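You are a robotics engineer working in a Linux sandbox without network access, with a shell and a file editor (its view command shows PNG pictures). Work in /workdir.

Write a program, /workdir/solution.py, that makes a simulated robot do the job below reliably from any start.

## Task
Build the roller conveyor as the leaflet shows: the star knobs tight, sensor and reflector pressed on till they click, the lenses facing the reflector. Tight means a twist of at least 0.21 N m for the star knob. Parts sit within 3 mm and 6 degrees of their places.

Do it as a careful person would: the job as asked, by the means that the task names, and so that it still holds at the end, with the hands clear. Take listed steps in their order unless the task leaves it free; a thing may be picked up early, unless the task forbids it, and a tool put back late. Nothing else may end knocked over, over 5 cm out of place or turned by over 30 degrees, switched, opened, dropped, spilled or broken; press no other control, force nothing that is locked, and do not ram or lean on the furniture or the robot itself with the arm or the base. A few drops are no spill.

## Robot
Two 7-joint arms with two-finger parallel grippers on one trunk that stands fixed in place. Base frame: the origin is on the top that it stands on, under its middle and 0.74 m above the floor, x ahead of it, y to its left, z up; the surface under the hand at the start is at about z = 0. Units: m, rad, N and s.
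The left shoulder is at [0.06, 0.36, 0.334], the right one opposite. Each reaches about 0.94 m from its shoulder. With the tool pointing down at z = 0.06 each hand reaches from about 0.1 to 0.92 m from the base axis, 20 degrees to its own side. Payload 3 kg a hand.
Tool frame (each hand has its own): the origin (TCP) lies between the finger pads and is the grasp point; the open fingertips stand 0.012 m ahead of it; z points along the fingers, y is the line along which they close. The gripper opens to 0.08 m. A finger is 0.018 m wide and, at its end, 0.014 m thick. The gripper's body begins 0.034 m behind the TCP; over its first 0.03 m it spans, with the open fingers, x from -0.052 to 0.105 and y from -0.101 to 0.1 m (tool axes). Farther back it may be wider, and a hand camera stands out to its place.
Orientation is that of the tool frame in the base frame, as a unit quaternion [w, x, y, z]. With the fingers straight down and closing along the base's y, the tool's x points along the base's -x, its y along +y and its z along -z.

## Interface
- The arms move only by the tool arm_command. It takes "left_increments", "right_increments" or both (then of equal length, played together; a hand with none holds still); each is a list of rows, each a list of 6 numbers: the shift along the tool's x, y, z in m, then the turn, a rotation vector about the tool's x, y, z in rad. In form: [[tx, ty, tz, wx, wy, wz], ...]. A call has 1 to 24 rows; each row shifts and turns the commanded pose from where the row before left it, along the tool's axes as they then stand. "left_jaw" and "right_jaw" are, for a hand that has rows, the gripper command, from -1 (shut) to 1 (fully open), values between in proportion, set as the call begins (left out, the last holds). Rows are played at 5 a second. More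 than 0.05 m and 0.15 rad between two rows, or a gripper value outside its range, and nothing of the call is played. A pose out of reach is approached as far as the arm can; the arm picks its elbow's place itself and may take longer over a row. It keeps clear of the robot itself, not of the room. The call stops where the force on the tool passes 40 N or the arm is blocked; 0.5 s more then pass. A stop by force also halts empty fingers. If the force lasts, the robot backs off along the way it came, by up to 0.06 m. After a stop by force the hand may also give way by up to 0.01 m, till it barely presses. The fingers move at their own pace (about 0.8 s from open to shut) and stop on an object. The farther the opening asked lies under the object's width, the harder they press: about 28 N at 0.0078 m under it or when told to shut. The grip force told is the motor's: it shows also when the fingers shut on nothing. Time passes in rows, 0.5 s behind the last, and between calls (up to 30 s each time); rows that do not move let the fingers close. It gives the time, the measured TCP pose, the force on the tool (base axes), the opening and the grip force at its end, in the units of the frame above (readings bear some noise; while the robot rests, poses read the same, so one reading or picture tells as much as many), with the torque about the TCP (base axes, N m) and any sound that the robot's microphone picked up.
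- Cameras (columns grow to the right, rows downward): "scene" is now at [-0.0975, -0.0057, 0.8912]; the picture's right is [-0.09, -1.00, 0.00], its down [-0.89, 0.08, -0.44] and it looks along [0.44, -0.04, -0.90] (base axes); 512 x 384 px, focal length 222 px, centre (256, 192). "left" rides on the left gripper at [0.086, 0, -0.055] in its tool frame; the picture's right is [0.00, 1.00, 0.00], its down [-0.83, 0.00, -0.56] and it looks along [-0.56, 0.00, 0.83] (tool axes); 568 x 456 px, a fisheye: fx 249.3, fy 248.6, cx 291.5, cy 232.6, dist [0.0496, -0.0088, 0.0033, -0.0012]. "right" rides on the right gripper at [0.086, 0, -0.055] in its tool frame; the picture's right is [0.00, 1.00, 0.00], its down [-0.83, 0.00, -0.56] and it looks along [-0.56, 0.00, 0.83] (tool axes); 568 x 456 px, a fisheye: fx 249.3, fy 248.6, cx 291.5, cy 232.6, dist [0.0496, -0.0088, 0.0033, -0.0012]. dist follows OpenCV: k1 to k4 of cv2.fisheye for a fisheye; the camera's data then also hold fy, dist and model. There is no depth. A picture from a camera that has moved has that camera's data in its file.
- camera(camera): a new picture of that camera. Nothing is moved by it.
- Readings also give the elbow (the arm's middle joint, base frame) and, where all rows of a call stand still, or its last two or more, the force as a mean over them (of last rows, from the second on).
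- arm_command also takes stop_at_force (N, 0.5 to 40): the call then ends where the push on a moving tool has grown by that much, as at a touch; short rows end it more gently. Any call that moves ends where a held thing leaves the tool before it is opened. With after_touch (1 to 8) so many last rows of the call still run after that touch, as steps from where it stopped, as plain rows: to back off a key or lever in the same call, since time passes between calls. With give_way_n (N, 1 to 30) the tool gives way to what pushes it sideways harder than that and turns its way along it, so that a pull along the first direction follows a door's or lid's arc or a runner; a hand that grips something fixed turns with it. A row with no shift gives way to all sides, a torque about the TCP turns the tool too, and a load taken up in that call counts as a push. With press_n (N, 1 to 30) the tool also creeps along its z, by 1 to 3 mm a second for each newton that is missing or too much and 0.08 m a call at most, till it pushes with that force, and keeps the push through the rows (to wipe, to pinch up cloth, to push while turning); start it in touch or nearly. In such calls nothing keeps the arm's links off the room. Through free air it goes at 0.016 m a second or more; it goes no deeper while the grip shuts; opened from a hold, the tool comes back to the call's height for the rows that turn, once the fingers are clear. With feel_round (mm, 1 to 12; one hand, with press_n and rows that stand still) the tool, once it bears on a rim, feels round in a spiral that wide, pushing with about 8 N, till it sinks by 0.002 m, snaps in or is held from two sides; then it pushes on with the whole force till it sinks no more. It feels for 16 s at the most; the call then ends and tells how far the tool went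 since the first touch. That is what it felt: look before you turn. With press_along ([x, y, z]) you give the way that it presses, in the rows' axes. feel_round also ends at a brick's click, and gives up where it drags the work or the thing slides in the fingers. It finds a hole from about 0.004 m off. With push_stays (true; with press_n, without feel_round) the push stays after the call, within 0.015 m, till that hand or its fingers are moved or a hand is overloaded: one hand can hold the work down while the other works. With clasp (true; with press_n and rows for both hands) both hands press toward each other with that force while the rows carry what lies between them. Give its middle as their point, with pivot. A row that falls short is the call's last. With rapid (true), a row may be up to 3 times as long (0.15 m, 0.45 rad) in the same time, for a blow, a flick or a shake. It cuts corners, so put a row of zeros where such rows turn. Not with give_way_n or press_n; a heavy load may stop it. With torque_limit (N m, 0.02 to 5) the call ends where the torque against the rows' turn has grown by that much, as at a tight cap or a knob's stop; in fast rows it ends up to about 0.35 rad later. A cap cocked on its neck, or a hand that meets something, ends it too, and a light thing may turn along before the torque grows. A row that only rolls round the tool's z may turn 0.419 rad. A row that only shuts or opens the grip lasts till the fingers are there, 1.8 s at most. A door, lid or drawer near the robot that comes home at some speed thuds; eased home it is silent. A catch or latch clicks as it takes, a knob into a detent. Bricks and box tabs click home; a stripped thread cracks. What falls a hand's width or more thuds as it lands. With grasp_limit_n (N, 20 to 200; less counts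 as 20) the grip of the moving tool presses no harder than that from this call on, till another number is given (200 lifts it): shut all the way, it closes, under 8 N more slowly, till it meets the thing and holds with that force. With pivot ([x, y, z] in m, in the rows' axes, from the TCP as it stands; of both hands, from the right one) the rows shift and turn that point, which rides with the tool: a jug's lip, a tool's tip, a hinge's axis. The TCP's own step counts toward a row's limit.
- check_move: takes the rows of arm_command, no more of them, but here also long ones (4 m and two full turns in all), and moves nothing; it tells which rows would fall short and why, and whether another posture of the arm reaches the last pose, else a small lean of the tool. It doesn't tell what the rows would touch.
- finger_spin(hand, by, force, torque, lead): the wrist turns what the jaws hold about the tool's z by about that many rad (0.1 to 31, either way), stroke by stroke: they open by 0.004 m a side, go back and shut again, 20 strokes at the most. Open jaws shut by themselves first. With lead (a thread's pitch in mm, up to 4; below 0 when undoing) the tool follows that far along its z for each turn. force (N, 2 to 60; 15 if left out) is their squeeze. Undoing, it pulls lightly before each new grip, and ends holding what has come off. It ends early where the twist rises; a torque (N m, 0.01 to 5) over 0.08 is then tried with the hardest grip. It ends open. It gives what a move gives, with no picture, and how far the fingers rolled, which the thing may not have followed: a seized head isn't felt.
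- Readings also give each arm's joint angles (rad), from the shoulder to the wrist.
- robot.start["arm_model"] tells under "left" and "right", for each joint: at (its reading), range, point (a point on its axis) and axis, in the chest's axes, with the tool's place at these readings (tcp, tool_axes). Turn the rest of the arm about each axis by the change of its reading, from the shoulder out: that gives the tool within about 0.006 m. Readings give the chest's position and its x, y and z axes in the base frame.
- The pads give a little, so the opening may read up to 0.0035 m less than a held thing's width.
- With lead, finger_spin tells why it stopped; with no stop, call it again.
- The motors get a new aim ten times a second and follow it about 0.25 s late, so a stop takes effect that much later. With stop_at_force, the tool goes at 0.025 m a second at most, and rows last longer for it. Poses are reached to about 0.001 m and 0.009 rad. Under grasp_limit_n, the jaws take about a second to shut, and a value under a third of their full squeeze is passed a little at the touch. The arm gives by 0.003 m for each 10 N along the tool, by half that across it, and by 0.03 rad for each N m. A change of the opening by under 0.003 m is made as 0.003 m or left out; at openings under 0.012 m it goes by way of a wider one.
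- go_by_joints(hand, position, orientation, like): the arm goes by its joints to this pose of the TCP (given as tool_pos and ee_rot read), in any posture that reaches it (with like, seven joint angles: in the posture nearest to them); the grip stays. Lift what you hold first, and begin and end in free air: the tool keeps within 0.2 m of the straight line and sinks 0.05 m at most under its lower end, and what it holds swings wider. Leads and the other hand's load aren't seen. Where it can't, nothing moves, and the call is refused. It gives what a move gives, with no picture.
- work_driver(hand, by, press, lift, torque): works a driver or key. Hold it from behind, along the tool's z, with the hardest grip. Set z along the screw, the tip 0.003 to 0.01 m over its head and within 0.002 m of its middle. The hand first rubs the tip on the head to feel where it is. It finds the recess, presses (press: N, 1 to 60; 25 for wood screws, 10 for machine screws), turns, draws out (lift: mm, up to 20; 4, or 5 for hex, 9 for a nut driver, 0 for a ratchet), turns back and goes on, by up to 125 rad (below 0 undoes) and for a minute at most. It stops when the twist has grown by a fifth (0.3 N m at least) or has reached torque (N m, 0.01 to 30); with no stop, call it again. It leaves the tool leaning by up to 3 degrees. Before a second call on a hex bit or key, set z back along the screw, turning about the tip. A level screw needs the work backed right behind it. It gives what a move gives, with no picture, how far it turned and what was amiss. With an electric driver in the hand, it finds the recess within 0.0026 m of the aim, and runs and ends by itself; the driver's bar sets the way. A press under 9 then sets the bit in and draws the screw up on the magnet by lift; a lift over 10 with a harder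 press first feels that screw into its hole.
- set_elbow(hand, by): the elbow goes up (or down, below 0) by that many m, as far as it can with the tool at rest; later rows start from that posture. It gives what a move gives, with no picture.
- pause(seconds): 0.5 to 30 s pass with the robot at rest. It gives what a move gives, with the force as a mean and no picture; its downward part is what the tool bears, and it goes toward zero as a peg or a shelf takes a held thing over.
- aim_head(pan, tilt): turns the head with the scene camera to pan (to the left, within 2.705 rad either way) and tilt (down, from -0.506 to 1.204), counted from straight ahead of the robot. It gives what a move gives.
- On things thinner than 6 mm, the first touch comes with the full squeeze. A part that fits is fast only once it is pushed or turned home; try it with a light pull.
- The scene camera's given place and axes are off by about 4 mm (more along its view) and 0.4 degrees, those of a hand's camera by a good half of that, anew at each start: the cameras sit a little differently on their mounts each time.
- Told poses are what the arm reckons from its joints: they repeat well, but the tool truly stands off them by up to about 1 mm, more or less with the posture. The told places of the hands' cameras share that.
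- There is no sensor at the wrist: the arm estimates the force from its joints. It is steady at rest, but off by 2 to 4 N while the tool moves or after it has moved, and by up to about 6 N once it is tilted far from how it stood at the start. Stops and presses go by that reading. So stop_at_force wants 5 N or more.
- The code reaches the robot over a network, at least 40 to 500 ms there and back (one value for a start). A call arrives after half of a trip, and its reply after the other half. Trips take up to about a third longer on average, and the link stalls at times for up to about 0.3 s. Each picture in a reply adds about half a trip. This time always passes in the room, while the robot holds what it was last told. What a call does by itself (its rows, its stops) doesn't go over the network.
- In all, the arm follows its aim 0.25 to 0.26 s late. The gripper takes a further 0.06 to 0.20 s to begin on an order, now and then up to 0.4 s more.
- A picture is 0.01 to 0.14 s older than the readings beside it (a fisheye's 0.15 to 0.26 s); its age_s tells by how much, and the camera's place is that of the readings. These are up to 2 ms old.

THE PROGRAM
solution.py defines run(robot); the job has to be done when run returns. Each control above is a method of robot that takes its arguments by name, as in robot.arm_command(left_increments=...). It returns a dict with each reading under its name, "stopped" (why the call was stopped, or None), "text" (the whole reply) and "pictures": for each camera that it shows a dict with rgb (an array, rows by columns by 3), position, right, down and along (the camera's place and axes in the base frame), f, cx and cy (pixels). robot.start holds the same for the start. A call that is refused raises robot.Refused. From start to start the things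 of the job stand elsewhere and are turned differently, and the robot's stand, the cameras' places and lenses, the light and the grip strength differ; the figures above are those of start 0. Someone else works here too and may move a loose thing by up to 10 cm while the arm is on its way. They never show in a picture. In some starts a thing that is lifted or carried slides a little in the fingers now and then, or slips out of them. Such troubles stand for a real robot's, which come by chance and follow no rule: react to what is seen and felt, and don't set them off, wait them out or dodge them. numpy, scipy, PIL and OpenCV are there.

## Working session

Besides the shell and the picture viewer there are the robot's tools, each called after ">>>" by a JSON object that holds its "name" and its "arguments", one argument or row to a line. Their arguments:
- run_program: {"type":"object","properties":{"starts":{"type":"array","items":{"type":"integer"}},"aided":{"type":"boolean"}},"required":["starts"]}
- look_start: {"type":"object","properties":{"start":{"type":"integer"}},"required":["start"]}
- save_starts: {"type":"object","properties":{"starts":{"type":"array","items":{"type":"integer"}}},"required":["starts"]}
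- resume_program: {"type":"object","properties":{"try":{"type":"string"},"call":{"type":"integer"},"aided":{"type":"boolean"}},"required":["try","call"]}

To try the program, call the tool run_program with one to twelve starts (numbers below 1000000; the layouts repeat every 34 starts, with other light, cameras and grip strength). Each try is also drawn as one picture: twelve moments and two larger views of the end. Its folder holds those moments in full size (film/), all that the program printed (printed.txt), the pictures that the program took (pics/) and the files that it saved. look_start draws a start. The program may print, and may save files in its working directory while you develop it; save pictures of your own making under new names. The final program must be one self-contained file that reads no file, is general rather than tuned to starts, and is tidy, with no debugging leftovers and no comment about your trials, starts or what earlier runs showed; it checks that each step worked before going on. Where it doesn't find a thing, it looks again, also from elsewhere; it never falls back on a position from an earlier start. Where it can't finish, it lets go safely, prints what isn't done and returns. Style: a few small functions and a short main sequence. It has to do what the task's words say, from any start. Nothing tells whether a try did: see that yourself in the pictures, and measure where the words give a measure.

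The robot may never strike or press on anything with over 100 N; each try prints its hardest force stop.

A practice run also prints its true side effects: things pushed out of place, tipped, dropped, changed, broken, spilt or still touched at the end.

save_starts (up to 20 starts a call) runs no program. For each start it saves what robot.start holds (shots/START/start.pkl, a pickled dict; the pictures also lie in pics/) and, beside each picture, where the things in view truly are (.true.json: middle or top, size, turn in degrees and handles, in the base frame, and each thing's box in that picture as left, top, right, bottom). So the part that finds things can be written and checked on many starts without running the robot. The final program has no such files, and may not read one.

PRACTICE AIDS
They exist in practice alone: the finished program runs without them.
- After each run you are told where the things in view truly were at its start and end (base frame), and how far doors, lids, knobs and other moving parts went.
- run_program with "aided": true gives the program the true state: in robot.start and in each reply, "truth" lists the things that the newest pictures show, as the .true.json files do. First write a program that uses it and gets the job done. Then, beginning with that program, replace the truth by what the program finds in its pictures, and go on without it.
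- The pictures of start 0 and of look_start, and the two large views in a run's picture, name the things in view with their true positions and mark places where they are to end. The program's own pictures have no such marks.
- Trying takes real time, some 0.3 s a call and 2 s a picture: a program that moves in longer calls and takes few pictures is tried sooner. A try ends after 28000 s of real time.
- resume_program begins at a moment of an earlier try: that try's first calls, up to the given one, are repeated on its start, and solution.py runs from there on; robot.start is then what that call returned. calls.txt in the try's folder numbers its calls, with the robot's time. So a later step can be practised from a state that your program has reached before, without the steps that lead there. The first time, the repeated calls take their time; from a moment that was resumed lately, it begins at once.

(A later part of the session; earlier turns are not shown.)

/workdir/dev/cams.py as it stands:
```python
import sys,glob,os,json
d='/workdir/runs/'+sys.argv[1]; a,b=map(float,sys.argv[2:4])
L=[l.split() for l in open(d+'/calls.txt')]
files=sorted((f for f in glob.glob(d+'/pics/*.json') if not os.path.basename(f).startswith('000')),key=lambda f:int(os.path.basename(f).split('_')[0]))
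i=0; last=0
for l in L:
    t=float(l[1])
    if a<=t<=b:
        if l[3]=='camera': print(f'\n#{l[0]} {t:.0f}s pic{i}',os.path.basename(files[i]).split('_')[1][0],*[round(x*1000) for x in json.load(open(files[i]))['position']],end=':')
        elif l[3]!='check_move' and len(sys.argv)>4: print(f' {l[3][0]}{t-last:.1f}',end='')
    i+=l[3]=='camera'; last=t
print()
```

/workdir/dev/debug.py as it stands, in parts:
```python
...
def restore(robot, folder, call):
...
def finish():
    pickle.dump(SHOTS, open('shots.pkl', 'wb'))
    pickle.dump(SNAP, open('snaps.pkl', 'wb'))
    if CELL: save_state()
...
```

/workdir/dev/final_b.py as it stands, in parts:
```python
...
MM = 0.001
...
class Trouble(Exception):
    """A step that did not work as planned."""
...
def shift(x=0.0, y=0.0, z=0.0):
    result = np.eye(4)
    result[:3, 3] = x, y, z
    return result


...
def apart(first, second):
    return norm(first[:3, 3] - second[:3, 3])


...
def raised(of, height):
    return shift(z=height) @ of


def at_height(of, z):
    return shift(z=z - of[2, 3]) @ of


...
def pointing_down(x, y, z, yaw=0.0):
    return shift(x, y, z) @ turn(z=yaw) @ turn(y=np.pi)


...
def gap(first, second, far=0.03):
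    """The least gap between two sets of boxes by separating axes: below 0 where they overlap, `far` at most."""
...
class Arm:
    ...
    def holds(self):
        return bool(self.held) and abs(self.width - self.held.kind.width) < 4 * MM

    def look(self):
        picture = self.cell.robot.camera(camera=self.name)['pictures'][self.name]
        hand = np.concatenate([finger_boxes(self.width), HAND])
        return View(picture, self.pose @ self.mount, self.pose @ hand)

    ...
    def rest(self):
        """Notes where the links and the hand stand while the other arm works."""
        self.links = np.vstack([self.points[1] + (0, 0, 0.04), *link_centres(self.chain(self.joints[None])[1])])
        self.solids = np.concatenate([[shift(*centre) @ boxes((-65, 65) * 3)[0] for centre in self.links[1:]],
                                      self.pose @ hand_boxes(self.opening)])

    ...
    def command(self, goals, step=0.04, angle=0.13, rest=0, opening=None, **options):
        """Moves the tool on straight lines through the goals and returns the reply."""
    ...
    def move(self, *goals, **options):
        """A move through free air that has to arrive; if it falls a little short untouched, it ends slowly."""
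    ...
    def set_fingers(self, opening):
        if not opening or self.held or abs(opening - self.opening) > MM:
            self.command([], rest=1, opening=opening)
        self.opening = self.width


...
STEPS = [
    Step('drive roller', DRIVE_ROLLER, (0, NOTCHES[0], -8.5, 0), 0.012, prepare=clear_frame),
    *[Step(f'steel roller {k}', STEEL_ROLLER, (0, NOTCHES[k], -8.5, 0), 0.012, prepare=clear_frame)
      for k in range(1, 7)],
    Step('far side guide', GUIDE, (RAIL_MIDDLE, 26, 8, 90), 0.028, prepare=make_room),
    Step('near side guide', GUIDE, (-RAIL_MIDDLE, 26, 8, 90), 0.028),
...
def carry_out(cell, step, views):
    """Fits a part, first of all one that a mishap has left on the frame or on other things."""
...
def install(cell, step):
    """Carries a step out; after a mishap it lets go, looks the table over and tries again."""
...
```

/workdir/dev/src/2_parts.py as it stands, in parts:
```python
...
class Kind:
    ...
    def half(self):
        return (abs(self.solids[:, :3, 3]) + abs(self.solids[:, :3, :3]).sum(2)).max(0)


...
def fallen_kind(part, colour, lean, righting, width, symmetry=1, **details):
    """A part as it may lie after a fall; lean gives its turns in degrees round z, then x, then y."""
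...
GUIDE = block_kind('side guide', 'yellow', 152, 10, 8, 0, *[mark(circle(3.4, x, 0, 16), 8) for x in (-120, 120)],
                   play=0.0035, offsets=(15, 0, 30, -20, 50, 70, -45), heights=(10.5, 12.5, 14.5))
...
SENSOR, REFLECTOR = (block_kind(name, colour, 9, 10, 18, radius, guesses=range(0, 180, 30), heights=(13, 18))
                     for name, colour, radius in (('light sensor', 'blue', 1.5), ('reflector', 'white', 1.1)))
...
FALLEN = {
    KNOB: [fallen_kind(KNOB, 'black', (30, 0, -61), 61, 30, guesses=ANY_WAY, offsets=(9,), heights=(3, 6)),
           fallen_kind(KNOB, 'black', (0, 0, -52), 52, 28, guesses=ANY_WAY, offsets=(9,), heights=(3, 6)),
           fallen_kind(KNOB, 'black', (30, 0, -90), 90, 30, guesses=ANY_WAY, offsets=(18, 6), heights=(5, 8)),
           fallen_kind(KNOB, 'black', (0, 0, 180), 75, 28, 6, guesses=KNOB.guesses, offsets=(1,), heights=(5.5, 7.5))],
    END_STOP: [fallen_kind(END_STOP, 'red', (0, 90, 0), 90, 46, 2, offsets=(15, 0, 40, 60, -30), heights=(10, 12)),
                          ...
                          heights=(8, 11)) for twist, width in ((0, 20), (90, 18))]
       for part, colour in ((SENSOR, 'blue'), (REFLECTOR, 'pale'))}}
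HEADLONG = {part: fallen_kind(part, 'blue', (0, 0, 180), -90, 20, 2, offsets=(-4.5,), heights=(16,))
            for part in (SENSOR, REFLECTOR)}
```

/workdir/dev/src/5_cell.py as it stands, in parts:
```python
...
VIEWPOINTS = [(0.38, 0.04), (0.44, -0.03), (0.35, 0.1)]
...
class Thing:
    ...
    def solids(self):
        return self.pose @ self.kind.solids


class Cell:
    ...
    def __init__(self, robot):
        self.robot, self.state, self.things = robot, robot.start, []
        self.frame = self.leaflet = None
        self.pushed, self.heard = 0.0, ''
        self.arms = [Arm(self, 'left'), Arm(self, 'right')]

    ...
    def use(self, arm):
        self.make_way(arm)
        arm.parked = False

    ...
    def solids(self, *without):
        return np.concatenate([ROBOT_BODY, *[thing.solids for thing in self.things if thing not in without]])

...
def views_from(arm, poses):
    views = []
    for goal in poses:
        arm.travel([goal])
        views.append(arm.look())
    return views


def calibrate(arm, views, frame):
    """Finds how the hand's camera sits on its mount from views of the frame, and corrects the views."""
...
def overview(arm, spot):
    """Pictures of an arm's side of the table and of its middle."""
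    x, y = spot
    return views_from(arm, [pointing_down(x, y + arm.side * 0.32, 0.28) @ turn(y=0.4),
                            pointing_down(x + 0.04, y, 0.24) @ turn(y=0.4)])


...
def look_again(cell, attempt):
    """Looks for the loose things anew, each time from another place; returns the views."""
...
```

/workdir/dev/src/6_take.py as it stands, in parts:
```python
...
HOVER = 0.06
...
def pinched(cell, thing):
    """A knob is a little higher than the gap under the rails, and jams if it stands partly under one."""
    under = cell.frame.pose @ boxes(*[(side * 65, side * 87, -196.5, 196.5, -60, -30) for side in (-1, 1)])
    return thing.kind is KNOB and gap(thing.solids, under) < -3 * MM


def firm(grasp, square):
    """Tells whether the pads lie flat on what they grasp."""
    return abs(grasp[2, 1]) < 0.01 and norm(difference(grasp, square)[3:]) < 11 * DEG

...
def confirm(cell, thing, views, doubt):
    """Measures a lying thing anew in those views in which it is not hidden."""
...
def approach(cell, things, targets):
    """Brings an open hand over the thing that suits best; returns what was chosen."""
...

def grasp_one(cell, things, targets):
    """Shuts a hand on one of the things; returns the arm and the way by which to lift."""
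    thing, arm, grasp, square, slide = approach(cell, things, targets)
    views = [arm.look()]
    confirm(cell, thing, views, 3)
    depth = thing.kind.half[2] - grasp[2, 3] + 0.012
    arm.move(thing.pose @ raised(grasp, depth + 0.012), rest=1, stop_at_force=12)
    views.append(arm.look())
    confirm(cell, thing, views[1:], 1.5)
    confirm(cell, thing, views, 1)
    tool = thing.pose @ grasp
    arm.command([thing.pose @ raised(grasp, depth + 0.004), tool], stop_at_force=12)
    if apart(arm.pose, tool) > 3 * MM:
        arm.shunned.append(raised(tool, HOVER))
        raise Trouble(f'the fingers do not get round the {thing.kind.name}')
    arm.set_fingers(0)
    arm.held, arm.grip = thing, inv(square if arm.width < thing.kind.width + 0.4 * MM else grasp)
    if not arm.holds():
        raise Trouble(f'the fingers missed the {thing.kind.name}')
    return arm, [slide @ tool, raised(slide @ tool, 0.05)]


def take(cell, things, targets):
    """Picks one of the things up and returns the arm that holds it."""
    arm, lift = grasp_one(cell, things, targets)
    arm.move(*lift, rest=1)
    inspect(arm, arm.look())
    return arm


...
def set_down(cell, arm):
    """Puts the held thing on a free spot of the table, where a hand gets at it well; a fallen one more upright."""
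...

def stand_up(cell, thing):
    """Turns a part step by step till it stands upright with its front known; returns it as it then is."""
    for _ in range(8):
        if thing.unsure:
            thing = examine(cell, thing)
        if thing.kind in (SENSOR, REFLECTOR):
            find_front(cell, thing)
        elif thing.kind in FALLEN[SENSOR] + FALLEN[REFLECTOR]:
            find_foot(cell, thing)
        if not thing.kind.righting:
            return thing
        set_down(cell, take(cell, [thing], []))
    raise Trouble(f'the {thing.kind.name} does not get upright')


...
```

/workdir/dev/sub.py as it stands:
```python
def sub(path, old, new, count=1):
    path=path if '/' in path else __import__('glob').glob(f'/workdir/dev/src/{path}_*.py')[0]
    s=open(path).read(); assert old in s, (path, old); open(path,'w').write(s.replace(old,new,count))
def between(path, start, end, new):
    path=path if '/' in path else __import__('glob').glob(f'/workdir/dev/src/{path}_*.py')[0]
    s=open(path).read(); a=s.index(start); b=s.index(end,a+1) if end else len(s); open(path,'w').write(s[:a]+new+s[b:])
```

View /workdir/v/b.png

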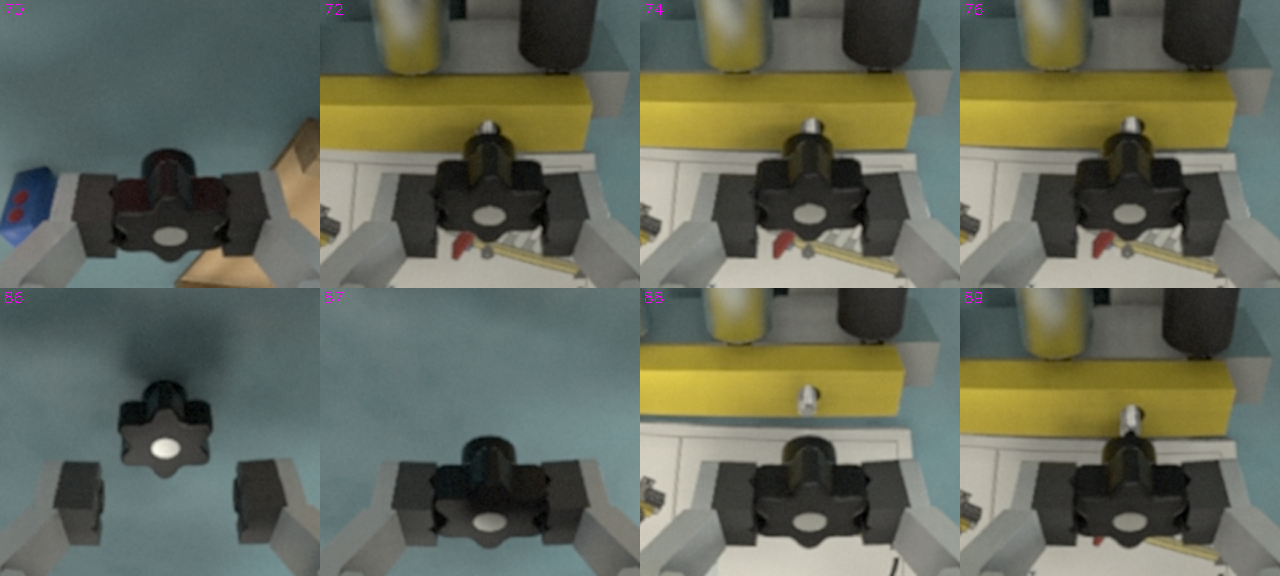

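View /workdir/v/a.png

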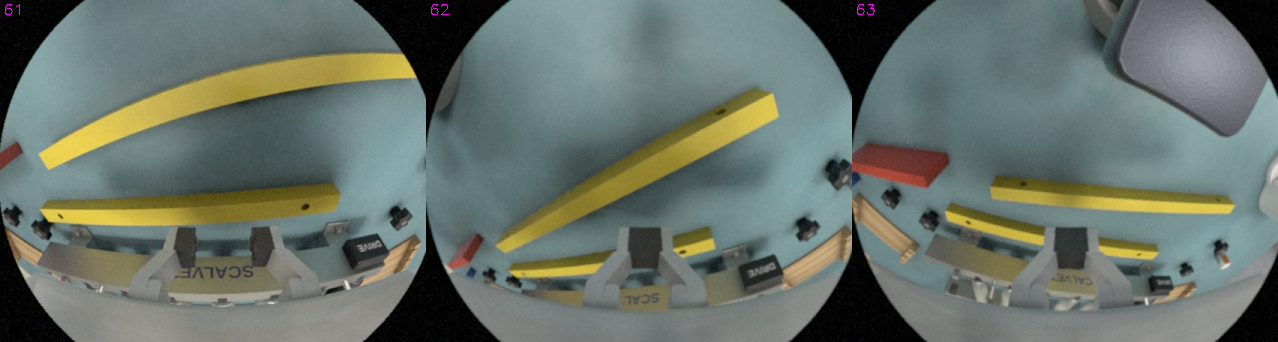

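```bash
cd /workdir; cat > /tmp/e5.py <<'E'
from sub import *
sub('2','''       for part, colour in ((SENSOR, 'blue'), (REFLECTOR, 'pale'))}}
''','''       for part, colour in ((SENSOR, 'blue'), (REFLECTOR, 'pale'))},
    # No turn round y rights a side guide; it is tipped over instead.
    GUIDE: [fallen_kind(GUIDE, 'yellow', (0, 90, 0), 360, 16, 2, offsets=GUIDE.offsets, heights=(18,))]}
''')
sub('5','''        self.frame = self.leaflet = None
        self.pushed, self.heard = 0.0, \'\'
''','''        self.frame = self.leaflet = None
        self.pushed, self.heard, self.lifted_from = 0.0, '', np.eye(4)
''')
between('6','def grasp_one(','def take(','''def straddle(cell, things, targets):
    """Lowers the open fingers round one of the things, measuring it on the way; returns what was chosen."""
    choice = thing, arm, grasp, _, _ = approach(cell, things, targets)
    views = [arm.look()]
    confirm(cell, thing, views, 3)
    depth = thing.kind.half[2] - grasp[2, 3] + 0.012
    arm.move(thing.pose @ raised(grasp, depth + 0.012), rest=1, stop_at_force=12)
    views.append(arm.look())
    confirm(cell, thing, views[1:], 1.5)
    confirm(cell, thing, views, 1)
    tool = thing.pose @ grasp
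    arm.command([thing.pose @ raised(grasp, depth + 0.004), tool], stop_at_force=12)
    if apart(arm.pose, tool) > 3 * MM:
        arm.shunned.append(raised(tool, HOVER))
        raise Trouble(f'the fingers do not get round the {thing.kind.name}')
    return choice


def grasp_one(cell, things, targets):
    """Shuts a hand on one of the things; returns the arm and the way by which to lift."""
    thing, arm, grasp, square, slide = straddle(cell, things, targets)
    arm.set_fingers(0)
    arm.held, arm.grip = thing, inv(square if arm.width < thing.kind.width + 0.4 * MM else grasp)
    if not arm.holds():
        raise Trouble(f'the fingers missed the {thing.kind.name}')
    cell.lifted_from, tool = thing.pose, slide @ thing.pose @ grasp
    return arm, [tool, raised(tool, 0.05)]


''')
sub('6','''def stand_up(cell, thing):''','''def tip_over(cell, guide):
    """Tips a side guide off its narrow side with one fingertip, if there is room back toward where it lay."""
    def merit(side):
        room = gap(guide.pose @ shift(y=side * 0.025) @ guide.kind.solids, cell.solids(guide))
        return min(room, 0), side * (inv(guide.pose) @ cell.lifted_from)[1, 3]

    _, arm, grasp, _, _ = straddle(cell, [guide], [])
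    side, guide.unsure = max((1, -1), key=merit), True
    arc = [guide.pose @ shift(0, side * y * MM, z * MM) @ grasp for y, z in ((5, 0), (11, 3.5), (18, 6), (26, 6))]
    arm.command(arc, step=0.003, stop_at_force=8)
    arm.move(raised(arm.aim, 0.05))


def stand_up(cell, thing):''')
sub('6','''            return thing
        set_down(cell, take(cell, [thing], []))
''','''            return thing
        if thing.kind in FALLEN[GUIDE]:
            tip_over(cell, thing)
        else:
            set_down(cell, take(cell, [thing], []))
''')
E
PYTHONPATH=dev:$PYTHONPATH python3 /tmp/e5.py; grep "STEP far side\|STEP near side" runs/038_start156/log.txt; python3 dev/cams.py 043_start394 288 308 1; sed -n 204,215p runs/043_start394/calls.txt | tr '\n' ';'
cat > dev/m_g.py <<'E'

def run(robot):
    try:
        c = restore(robot, '038_start156', GCALL); left, right = c.arms
        for a in c.arms: a.held = None; a.opening = a.width; a.rest()
        left.parked, right.parked = True, False
        right.set_fingers(.03); right.command([at_height(right.aim, .2)])
        for arm in (right, left):
            c.use(arm)
            calibrate(arm, overview(arm, VIEWPOINTS[0]) + views_from(arm, [pointing_down(0.38, 0.05, 0.21, yaw * arm.side) for yaw in (-1.3, 0, 1.3)]), c.frame.pose)
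        c.lifted_from = shift(.195, .076, .008)
        steps = [s for s in STEPS if s.kind is GUIDE]
        carry_out(c, steps[0], look_again(c, 1)); install(c, steps[1]); _print('ok')
    except Exception:
        _print(traceback.format_exc()[-600:])
    finish()
E
```

```text
[ 271.9 #195] STEP far side guide
[ 309.7 #221] STEP near side guide
 g6.7 a1.4
#203 290s pic54 r 176 175 137: a2.6
#205 293s pic55 r 176 175 95: a1.5 a1.0 a1.3 a1.0 a1.2 g5.0 a1.0
#215 306s pic56 r 383 -349 363:
204 292.8 s arm_command;205 292.9 s camera;206 294.4 s arm_command;207 295.4 s arm_command;208 296.7 s arm_command;209 297.7 s arm_command;210 298.1 s check_move;211 299.3 s arm_command;212 304.3 s go_by_joints;213 304.4 s check_move;214 305.4 s arm_command;215 305.5 s camera;
```

```bash
cd /workdir; ls dev dev/src; cat dev/m_g.py; cat dev/build.sh; md5sum solution.py dev/final_b.py; diff -r dev/src dev/src_bak13
```

```text
dev:
ba.pkl
ba.py
build.sh
cal.pkl
cams.py
chk.py
crop.py
data.py
debug.py
dry.py
dry_extra.py
fallen.py
final_a.py
final_b.py
geo.py
kin.py
kstat.py
leaf.pkl
lg.sh
lib0.py
m_drop.py
m_exp1.py
m_g.py
m_k.py
m_peek.py
m_stop.py
m_survey.py
m_tumble.py
m_twist.py
mont.py
ov.py
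perch.py
raw.py
redo.py
slid.py
src
src_bak10
src_bak11
src_bak12
src_bak13
src_bak6
src_bak7
src_bak8
src_bak9
sub.py
tov.py

dev/src:
1_geom.py
2_parts.py
3_vision.py
4_arm.py
5_cell.py
6_take.py
7_fit.py
8_main.py

def run(robot):
    try:
        c = restore(robot, '038_start156', GCALL); left, right = c.arms
        for a in c.arms: a.held = None; a.opening = a.width; a.rest()
        left.parked, right.parked = True, False
        right.set_fingers(.03); right.command([at_height(right.aim, .2)])
        for arm in (right, left):
            c.use(arm)
            calibrate(arm, overview(arm, VIEWPOINTS[0]) + views_from(arm, [pointing_down(0.38, 0.05, 0.21, yaw * arm.side) for yaw in (-1.3, 0, 1.3)]), c.frame.pose)
        c.lifted_from = shift(.195, .076, .008)
        steps = [s for s in STEPS if s.kind is GUIDE]
        carry_out(c, steps[0], look_again(c, 1)); install(c, steps[1]); _print('ok')
    except Exception:
        _print(traceback.format_exc()[-600:])
    finish()
#!/bin/bash
# usage: build.sh [extra files...]
cd /workdir; cat dev/src/[1-9]_*.py "$@" > solution.py; python3 -m py_compile solution.py && wc -l solution.py
6aad2ed02afc8a2081c2ff0e053f6cb0  solution.py
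6aad2ed02afc8a2081c2ff0e053f6cb0  dev/final_b.py
diff -r dev/src/2_parts.py dev/src_bak13/2_parts.py
214,216c214
<        for part, colour in ((SENSOR, 'blue'), (REFLECTOR, 'pale'))},
<     # No turn round y rights a side guide; it is tipped over instead.
<     GUIDE: [fallen_kind(GUIDE, 'yellow', (0, 90, 0), 360, 16, 2, offsets=GUIDE.offsets, heights=(18,))]}
---
>        for part, colour in ((SENSOR, 'blue'), (REFLECTOR, 'pale'))}}
diff -r dev/src/5_cell.py dev/src_bak13/5_cell.py
30c30
<         self.pushed, self.heard, self.lifted_from = 0.0, '', np.eye(4)
---
>         self.pushed, self.heard = 0.0, ''
diff -r dev/src/6_take.py dev/src_bak13/6_take.py
294,296c294,296
< def straddle(cell, things, targets):
<     """Lowers the open fingers round one of the things, measuring it on the way; returns what was chosen."""
<     choice = thing, arm, grasp, _, _ = approach(cell, things, targets)
---
> def grasp_one(cell, things, targets):
>     """Shuts a hand on one of the things; returns the arm and the way by which to lift."""
>     thing, arm, grasp, square, slide = approach(cell, things, targets)
309,314d308
<     return choice
< 
< 
< def grasp_one(cell, things, targets):
<     """Shuts a hand on one of the things; returns the arm and the way by which to lift."""
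<     thing, arm, grasp, square, slide = straddle(cell, things, targets)
319,320c313
<     cell.lifted_from, tool = thing.pose, slide @ thing.pose @ grasp
<     return arm, [tool, raised(tool, 0.05)]
---
>     return arm, [slide @ tool, raised(slide @ tool, 0.05)]
377,389d369
< def tip_over(cell, guide):
<     """Tips a side guide off its narrow side with one fingertip, if there is room back toward where it lay."""
<     def merit(side):
<         room = gap(guide.pose @ shift(y=side * 0.025) @ guide.kind.solids, cell.solids(guide))
<         return min(room, 0), side * (inv(guide.pose) @ cell.lifted_from)[1, 3]
< 
<     _, arm, grasp, _, _ = straddle(cell, [guide], [])
<     side, guide.unsure = max((1, -1), key=merit), True
<     arc = [guide.pose @ shift(0, side * y * MM, z * MM) @ grasp for y, z in ((5, 0), (11, 3.5), (18, 6), (26, 6))]
<     arm.command(arc, step=0.003, stop_at_force=8)
<     arm.move(raised(arm.aim, 0.05))
< 
< 
401,404c381
<         if thing.kind in FALLEN[GUIDE]:
<             tip_over(cell, thing)
<         else:
<             set_down(cell, take(cell, [thing], []))
---
>         set_down(cell, take(cell, [thing], []))
```

```bash
cd /workdir; sed -i 's/GCALL/194/' dev/m_g.py; cat dev/debug.py; sed -n 280,440p dev/src/6_take.py; dev/build.sh dev/debug.py dev/m_g.py; ls runs/038_start156 | head -30
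```

```text
# ---- development logging
import pickle, time, traceback
np.set_printoptions(precision=2, suppress=True, linewidth=220)
LOG = open('log.txt', 'w'); SHOTS = []; CELL = []; NCALL = [0]
def log(*a):
    t = CELL[0].state.get('time', 0) if CELL else 0
    _print(f'[{t:6.1f} #{NCALL[0]}]', *a, file=LOG, flush=True)
def show(P): 
    return f'{P[:3,3]*1000}{Rotation.from_matrix(P[:3,:3]).as_rotvec()/DEG}'
def dshow(A, B):
    d = difference(A, B); return f'{d[:3]*1000}{d[3:]/DEG}'
_init = Cell.__init__
def _i(self, robot):
    _init(self, robot); CELL[:] = [self]
Cell.__init__ = _i
_ir = Arm.verdict
def _r(self, w):
    NCALL[0] += 1; r = _ir(self, w)
    if 'every row' not in r: log('check', show(w[-1]), r.split('short:')[-1][:200])
    return r
Arm.verdict = _r
_do = Cell.do
def _d(self, control, **kw):
    NCALL[0] += 1
    try: r = _do(self, control, **kw)
    except NoWay as e: log('REFUSED', str(e)[:260], np.array(kw.get('position', [])), np.array(kw.get('like', []))); raise
    side = kw.get('hand') or ('left' if 'left_increments' in kw else 'right')
    opts = {k: v for k, v in kw.items() if 'increments' not in k and k not in ('like', 'position', 'orientation', 'press_along', 'hand')}
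    known = ('stops so far', 'time', 'left_', 'right_', 'chest', 'head', 'stopped', 'text', 'pictures', 'truth')
    extra = {k: v for k, v in r.items() if not k.startswith(known) and 'joints allow' not in k and k != 'stops so far'}
    SNAP[NCALL[0]] = snapshot()
    if control == 'go_by_joints': extra['like'] = np.array(kw['like']); extra['off'] = float(round(abs(extra['like'] - r[side + '_joint angles']).max(), 2))
    if r['stopped'] and 'asked' not in r['stopped']: extra['q'] = np.array(r[side + '_joint angles'])
    log(control, side, len(kw.get(side + '_increments', [])), opts, np.array(r[side + '_tool_pos']) * 1000, 'F', np.array(r[side + '_force']), 'T', r[side + '_ft_torque'][2], 'w', r[side + '_width'], (r['stopped'] or '').replace('; the commanded pose now lies on the row\'s line, as far along as the tool got', ''), extra or '')
    return r
Cell.do = _d
_look = Arm.look
def _l(self):
    robot = self.cell.robot; got = []
    class Spy:
        def camera(s, **k):
            got.append(robot.camera(**k)); return got[0]
    self.cell.robot = Spy()
    try: v = _look(self)
    finally: self.cell.robot = robot
    NCALL[0] += 1; v.n = len(SHOTS); tr = got[0].get('truth')
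    if isinstance(tr, dict): tr = tr.get('things', tr)
    SHOTS.append(dict(truth=tr, name=self.name, call=NCALL[0], pic={k: x for k, x in v.lens.items() if k != 'rgb'}, tool=self.pose, mount=self.mount, width=float(self.reading('width')), fits=[]))
    log('look', self.name, v.n); return v
Arm.look = _l
SNAP = {}
KINDS = [FRAME, LEAFLET, *RACKS, *STOCK, *sum(FALLEN.values(), []), *HEADLONG.values()]
def snapshot():
    c = CELL[0]
    ix = lambda t: None if t is None else c.things.index(t) if t in c.things else None
    return dict(things=[(KINDS.index(t.kind), {k: v for k, v in vars(t).items() if k != 'kind'}) for t in c.things], model=c.robot.start['arm_model'], state={k: v for k, v in c.state.items() if k.startswith(('left_', 'right_')) },
                arms=[{k: (ix(v) if k == 'held' else v) for k, v in vars(a).items() if k in ('aim', 'agreed', 'opening', 'held', 'grip', 'mount', 'parked', 'solids', 'links')} for a in c.arms])
def restore(robot, folder, call):
    snaps = pickle.load(open(f'/workdir/runs/{folder}/snaps.pkl', 'rb')); s = snaps[min(k for k in snaps if k > call) if call + 1 in snaps and False else max(k for k in snaps if k <= call)]
    robot.start.setdefault('arm_model', s['model'])
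    robot.start['pictures'] = pickle.load(open('/workdir/shots/0/start.pkl', 'rb'))['pictures']
    c = Cell(robot); NCALL[0] = call
    for k, v in s['things']:
        t = Thing(KINDS[k], v['pose']); vars(t).update(v); c.things.append(t)
    c.frame, c.leaflet = [next(t for t in c.things if t.kind is k) for k in (FRAME, LEAFLET)]
    for a, v in zip(c.arms, s['arms']):
        vars(a).update(v); a.held = None if v['held'] is None else c.things[v['held']]; a.aim = a.pose
    return c
QUIET = []
_find = Cell.find
def _f(self, kind, views, *a, **k):
    QUIET.append(1)
    try: r = _find(self, kind, views, *a, **k)
    finally: QUIET.pop()
    log('find', kind[0].name, [v.n for v in views], [f'{t.kind.righting or ""}{show(t.pose)}' for t in r]); return r
Cell.find = _f
_fit = fit
def true_error(kind, place, truth):
    c = [t for t in truth or [] if t['name'] == kind.name]
    if not c: return ''
    t = min(c, key=lambda t: norm(place[:3, 3] - t['centre']))
    err = (place[:3, 3] - t['centre']) * 1000
    return f"ERR {np.round(err @ place[:3, :3], 1)} yaw {(heading(place) / DEG - t['yaw'] + 15) % 30 - 15:.1f} tilt {np.arccos(min(1, abs(place[2, 2]))) / DEG:.1f}/{t['tilt']}"
def fit(views, kind, start, spread, blockers, *a, **k):
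    r = _fit(views, kind, start, spread, blockers, *a, **k); start = start[0]
    if len(views) <= 3 and not QUIET:
        log('   fit', kind.name, [v.n for v in views], dshow(start, r[0]), f'{r[1]:.2f}', true_error(kind, r[0], SHOTS[views[-1].n]['truth']))
        for v in views: SHOTS[v.n]['fits'].append((kind.name, start, r[0], r[1], np.float32(blockers), spread))
    return r
def save_state(name='state.pkl'):
    c = CELL[0]
    pickle.dump(dict(things=[(t.kind.name, t.kind.half, t.pose, t.fitted) for t in c.things], mounts=[a.mount for a in c.arms]), open(name, 'wb'))
def finish():
    pickle.dump(SHOTS, open('shots.pkl', 'wb'))
    pickle.dump(SNAP, open('snaps.pkl', 'wb'))
    if CELL: save_state()
_print = print
def print(*a):
    log('PRINT', *a); _print(*a)
_co = carry_out
def carry_out(cell, step, again):
    log('STEP', step.name); _co(cell, step, again)
_run = run
def run(robot):
    try:
        _run(robot)
    except Exception:
        log(traceback.format_exc()); _print(traceback.format_exc()[-300:])
    finally:
        finish()
        choice = choose(cell, things, targets)
        if choice is None:
            clear_around(cell, things[0])
            continue
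        thing, arm, grasp, _, slide = choice
        tool = thing.pose @ grasp
        cell.use(arm)
        arm.set_fingers(spread_fingers(thing.kind))
        with suppress(NoWay):
            arm.travel([raised(tool, HOVER), tool, slide @ tool, raised(slide @ tool, HOVER)])
            return choice
    raise Trouble(f'no arm finds a way to the {things[0].kind.name}')


def straddle(cell, things, targets):
    """Lowers the open fingers round one of the things, measuring it on the way; returns what was chosen."""
    choice = thing, arm, grasp, _, _ = approach(cell, things, targets)
    views = [arm.look()]
    confirm(cell, thing, views, 3)
    depth = thing.kind.half[2] - grasp[2, 3] + 0.012
    arm.move(thing.pose @ raised(grasp, depth + 0.012), rest=1, stop_at_force=12)
    views.append(arm.look())
    confirm(cell, thing, views[1:], 1.5)
    confirm(cell, thing, views, 1)
    tool = thing.pose @ grasp
    arm.command([thing.pose @ raised(grasp, depth + 0.004), tool], stop_at_force=12)
    if apart(arm.pose, tool) > 3 * MM:
        arm.shunned.append(raised(tool, HOVER))
        raise Trouble(f'the fingers do not get round the {thing.kind.name}')
    return choice


def grasp_one(cell, things, targets):
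    """Shuts a hand on one of the things; returns the arm and the way by which to lift."""
    thing, arm, grasp, square, slide = straddle(cell, things, targets)
    arm.set_fingers(0)
    arm.held, arm.grip = thing, inv(square if arm.width < thing.kind.width + 0.4 * MM else grasp)
    if not arm.holds():
        raise Trouble(f'the fingers missed the {thing.kind.name}')
    cell.lifted_from, tool = thing.pose, slide @ thing.pose @ grasp
    return arm, [tool, raised(tool, 0.05)]


def take(cell, things, targets):
    """Picks one of the things up and returns the arm that holds it."""
    arm, lift = grasp_one(cell, things, targets)
    arm.move(*lift, rest=1)
    inspect(arm, arm.look())
    return arm


def carry(arm, ranking, height):
    """Brings the held thing to a height over the first target to which there is a way; returns that target."""
    for _, target in ranking:
        tool = target @ inv(arm.grip)
        with suppress(NoWay):
            arm.travel([raised(tool, height), tool])
            return target
    return None


def release(arm, height=0.05):
    thing = arm.held
    thing.pose, arm.held = arm.pose @ arm.grip, None
    arm.set_fingers(spread_fingers(thing.kind))
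    arm.move(raised(arm.aim, height), rest=1)


def set_down(cell, arm):
    """Puts the held thing on a free spot of the table, where a hand gets at it well; a fallen one more upright."""
    thing, kind = arm.held, arm.held.kind
    now, others = arm.pose @ arm.grip, np.concatenate([cell.solids(thing), cell.large_obstacles()[1:], TABLE_EDGES])
    around = boxes((-45, 45, -45, 45, 10, 20), (-100, 100, -100, 100, 42, 110))
    angle = kind.righting * rights(kind, inv(arm.grip))
    stance = tipped(kind, inv(arm.grip), angle)
    grips = [arm.grip] if angle == kind.righting else [arm.grip, inv(min(grasps(kind), key=lambda entry: entry[0])[1])]

    def costs(place):
        spot = place @ stance
        yield norm(difference(now, spot) * LEVER)
        yield 40 * max(0.33 - np.hypot(spot[0, 3] - 0.06, abs(spot[1, 3]) - 0.36), 0)
        room = gap(spot @ kind.solids, others, 0.06)
        yield 20 * (0.06 - room) + (gap(place @ around, others) < 0) if room > 0.02 else np.inf
        yield from (least(rank_targets(arm, kind, grip, [spot], cell.obstacles(thing))) for grip in grips)

    places = [shift(x, y) @ turn(z=heading(now) + k * np.pi / 2)
              for x, y, k in product(np.arange(0.2, 0.63, 0.03), np.arange(-0.51, 0.52, 0.03), range(4))]
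    spots = ranked((place @ stance, costs(place)) for place in places)
    spot = carry(arm, islice(spots, 0, 12, 3), 0.04)
    if spot is None:
        raise Trouble(f'there is no free spot for the {kind.name}')
    arm.move(raised(spot @ inv(arm.grip), 0.02))
    arm.command([raised(spot @ inv(arm.grip), -1.5 * MM)], step=0.002, stop_at_force=6)
    release(arm)
    thing.pose, thing.perched, thing.unsure = spot, False, bool(kind.righting)


def tip_over(cell, guide):
    """Tips a side guide off its narrow side with one fingertip, if there is room back toward where it lay."""
    def merit(side):
        room = gap(guide.pose @ shift(y=side * 0.025) @ guide.kind.solids, cell.solids(guide))
        return min(room, 0), side * (inv(guide.pose) @ cell.lifted_from)[1, 3]

    _, arm, grasp, _, _ = straddle(cell, [guide], [])
    side, guide.unsure = max((1, -1), key=merit), True
    arc = [guide.pose @ shift(0, side * y * MM, z * MM) @ grasp for y, z in ((5, 0), (11, 3.5), (18, 6), (26, 6))]
    arm.command(arc, step=0.003, stop_at_force=8)
    arm.move(raised(arm.aim, 0.05))


def stand_up(cell, thing):
    """Turns a part step by step till it stands upright with its front known; returns it as it then is."""
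    for _ in range(8):
        if thing.unsure:
            thing = examine(cell, thing)
        if thing.kind in (SENSOR, REFLECTOR):
            find_front(cell, thing)
        elif thing.kind in FALLEN[SENSOR] + FALLEN[REFLECTOR]:
            find_foot(cell, thing)
        if not thing.kind.righting:
            return thing
        if thing.kind in FALLEN[GUIDE]:
            tip_over(cell, thing)
        else:
            set_down(cell, take(cell, [thing], []))
    raise Trouble(f'the {thing.kind.name} does not get upright')


def fetch(cell, things, targets, height):
    """Brings one of the things to a height over a target, if need be with a new grip; returns arm and target."""
    for _ in range(3):
        arm = take(cell, [stand_up(cell, things[0]), *things[1:]], targets)
        things, kind = [arm.held], arm.held.kind
        if turnable(kind, arm.grip):
            target = carry(arm, rank_targets(arm, kind, arm.grip, targets, cell.obstacles(arm.held)), height)
            if target is not None:
                return arm, target
        set_down(cell, arm)
    raise Trouble(f'no grip on the {kind.name} suits its place')


def let_go(cell):
    """Frees the working hand after a mishap: what it still holds is set down, then it opens and rises."""
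    arm = min(cell.arms, key=lambda arm: arm.parked)
    thing = arm.held
    if arm.holds():
        try:
            arm.move(raised(arm.aim, 0.04), stop_at_force=12)
            set_down(cell, arm)
        except Trouble:
            arm.command([at_height(arm.aim, 0.013)], stop_at_force=8)
    if thing:
        thing.unsure, arm.held = True, None
    arm.set_fingers(max(arm.opening, arm.width + 0.008))
    arm.command([at_height(arm.aim, max(arm.aim[2, 3], 0.15))])


2000 solution.py
calls.txt
film
film.png
log.txt
pics
printed.txt
shots.pkl
snaps.pkl
solution.py
state.pkl
```

```bash
cd /workdir; sed -n 200,216p runs/043_start394/calls.txt | cut -c1-200; tail -5 runs/043_start394/printed.txt
```

```text
200 288.6 s go_by_joints
201 288.7 s check_move
202 290.1 s arm_command
203 290.2 s camera
204 292.8 s arm_command
205 292.9 s camera
206 294.4 s arm_command
207 295.4 s arm_command
208 296.7 s arm_command
209 297.7 s arm_command
210 298.1 s check_move
211 299.3 s arm_command
212 304.3 s go_by_joints
213 304.4 s check_move
214 305.4 s arm_command
215 305.5 s camera
216 305.7 s check_move
far side guide: the fingers missed the side guide
far side guide: the fingers missed the side guide
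far side guide: the fingers missed the side guide
far side guide: no hand gets at the side guide
Stopped: gave up on the far side guide. Not done: far side guide, near side guide, star knob 1, star knob 2, star knob 3, star knob 4, light sensor, reflector, end stop.
```

>>> {"name": "resume_program", "arguments": {
  "try": "runs/043_start394",
  "call": 209,
  "aided": true
}}

```text
start 394: the program ran to its end; ended at 2708 s after 1326 calls; force stops 0; side effects: none; picture: runs/044_start394/film.png
truly, at the start (base frame, m): drive roller middle [0.478, 0.375, 0.02], turned -63.0 degrees; steel roller middle [0.437, 0.354, 0.02], turned -63.0 degrees; steel roller middle [0.519, 0.395, 0.02], turned -63.0 degrees; steel roller middle [0.56, 0.416, 0.02], turned -63.0 degrees; steel roller middle [0.402, -0.3, 0.02], turned -124.0 degrees; steel roller middle [0.44, -0.326, 0.02], turned -124.0 degrees; steel roller middle [0.478, -0.351, 0.02], turned -124.0 degrees; side guide middle [0.195, 0.076, 0.008], turned -79.0 degrees; side guide middle [0.271, 0.02, 0.008], turned -87.0 degrees; end stop middle [0.21, -0.203, 0.023], turned 10.0 degrees; star knob middle [0.227, 0.313, 0.012], turned -77.0 degrees; star knob middle [0.307, -0.165, 0.012], turned -88.0 degrees; star knob middle [0.305, 0.29, 0.012], turned -121.0 degrees; star knob middle [0.291, -0.234, 0.012], turned -100.0 degrees; light sensor middle [0.296, -0.34, 0.018], turned -65.0 degrees; reflector middle [0.259, 0.362, 0.018], turned -73.0 degrees
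truly, at the end (base frame, m): drive roller middle [0.407, 0.213, 0.052], turned 180.0 degrees; steel roller middle [0.407, 0.165, 0.052], turned 0.0 degrees; steel roller middle [0.407, 0.117, 0.052], turned 0.0 degrees; steel roller middle [0.406, 0.069, 0.052], turned -180.0 degrees; steel roller middle [0.408, -0.075, 0.052], turned 0.0 degrees; steel roller middle [0.408, 0.021, 0.052], turned 0.0 degrees; steel roller middle [0.407, -0.027, 0.052], turned 0.0 degrees; side guide middle [0.241, 0.088, 0.01], turned -100.0 degrees; side guide middle [0.483, 0.07, 0.068], turned -90.0 degrees; end stop middle [0.21, -0.203, 0.023], turned 10.0 degrees; star knob middle [0.227, 0.313, 0.012], turned -77.0 degrees; star knob middle [0.305, 0.29, 0.012], turned -121.0 degrees; light sensor middle [0.296, -0.34, 0.018], turned -65.0 degrees; reflector middle [0.259, 0.362, 0.018], turned -73.0 degrees; leaflet middle [0.643, 0.036, 0.133], turned -93.0 degrees; roller holder middle [0.497, 0.385, 0.011], turned -63.0 degrees
near side guide: the side guide does not get upright
near side guide: the side guide does not get upright
near side guide: the side guide does not get upright
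near side guide: the side guide does not get upright
near side guide: the side guide does not get upright
near side guide: the side guide does not get upright
near side guide: the side guide does not get upright
Traceback (most recent call last):
  File "solution.py", line 1997, in run
    carry_out(c, steps[0], look_again(c, 1)); install(c, steps[1]); _print('ok')
                                              ~~~~~~~^^^^^^^^^^^^^
  File "solution.py", line 1857, in install
    raise Trouble(f'gave up on the {step.name}')
<run_path>.Trouble: gave up on the near side guide
```

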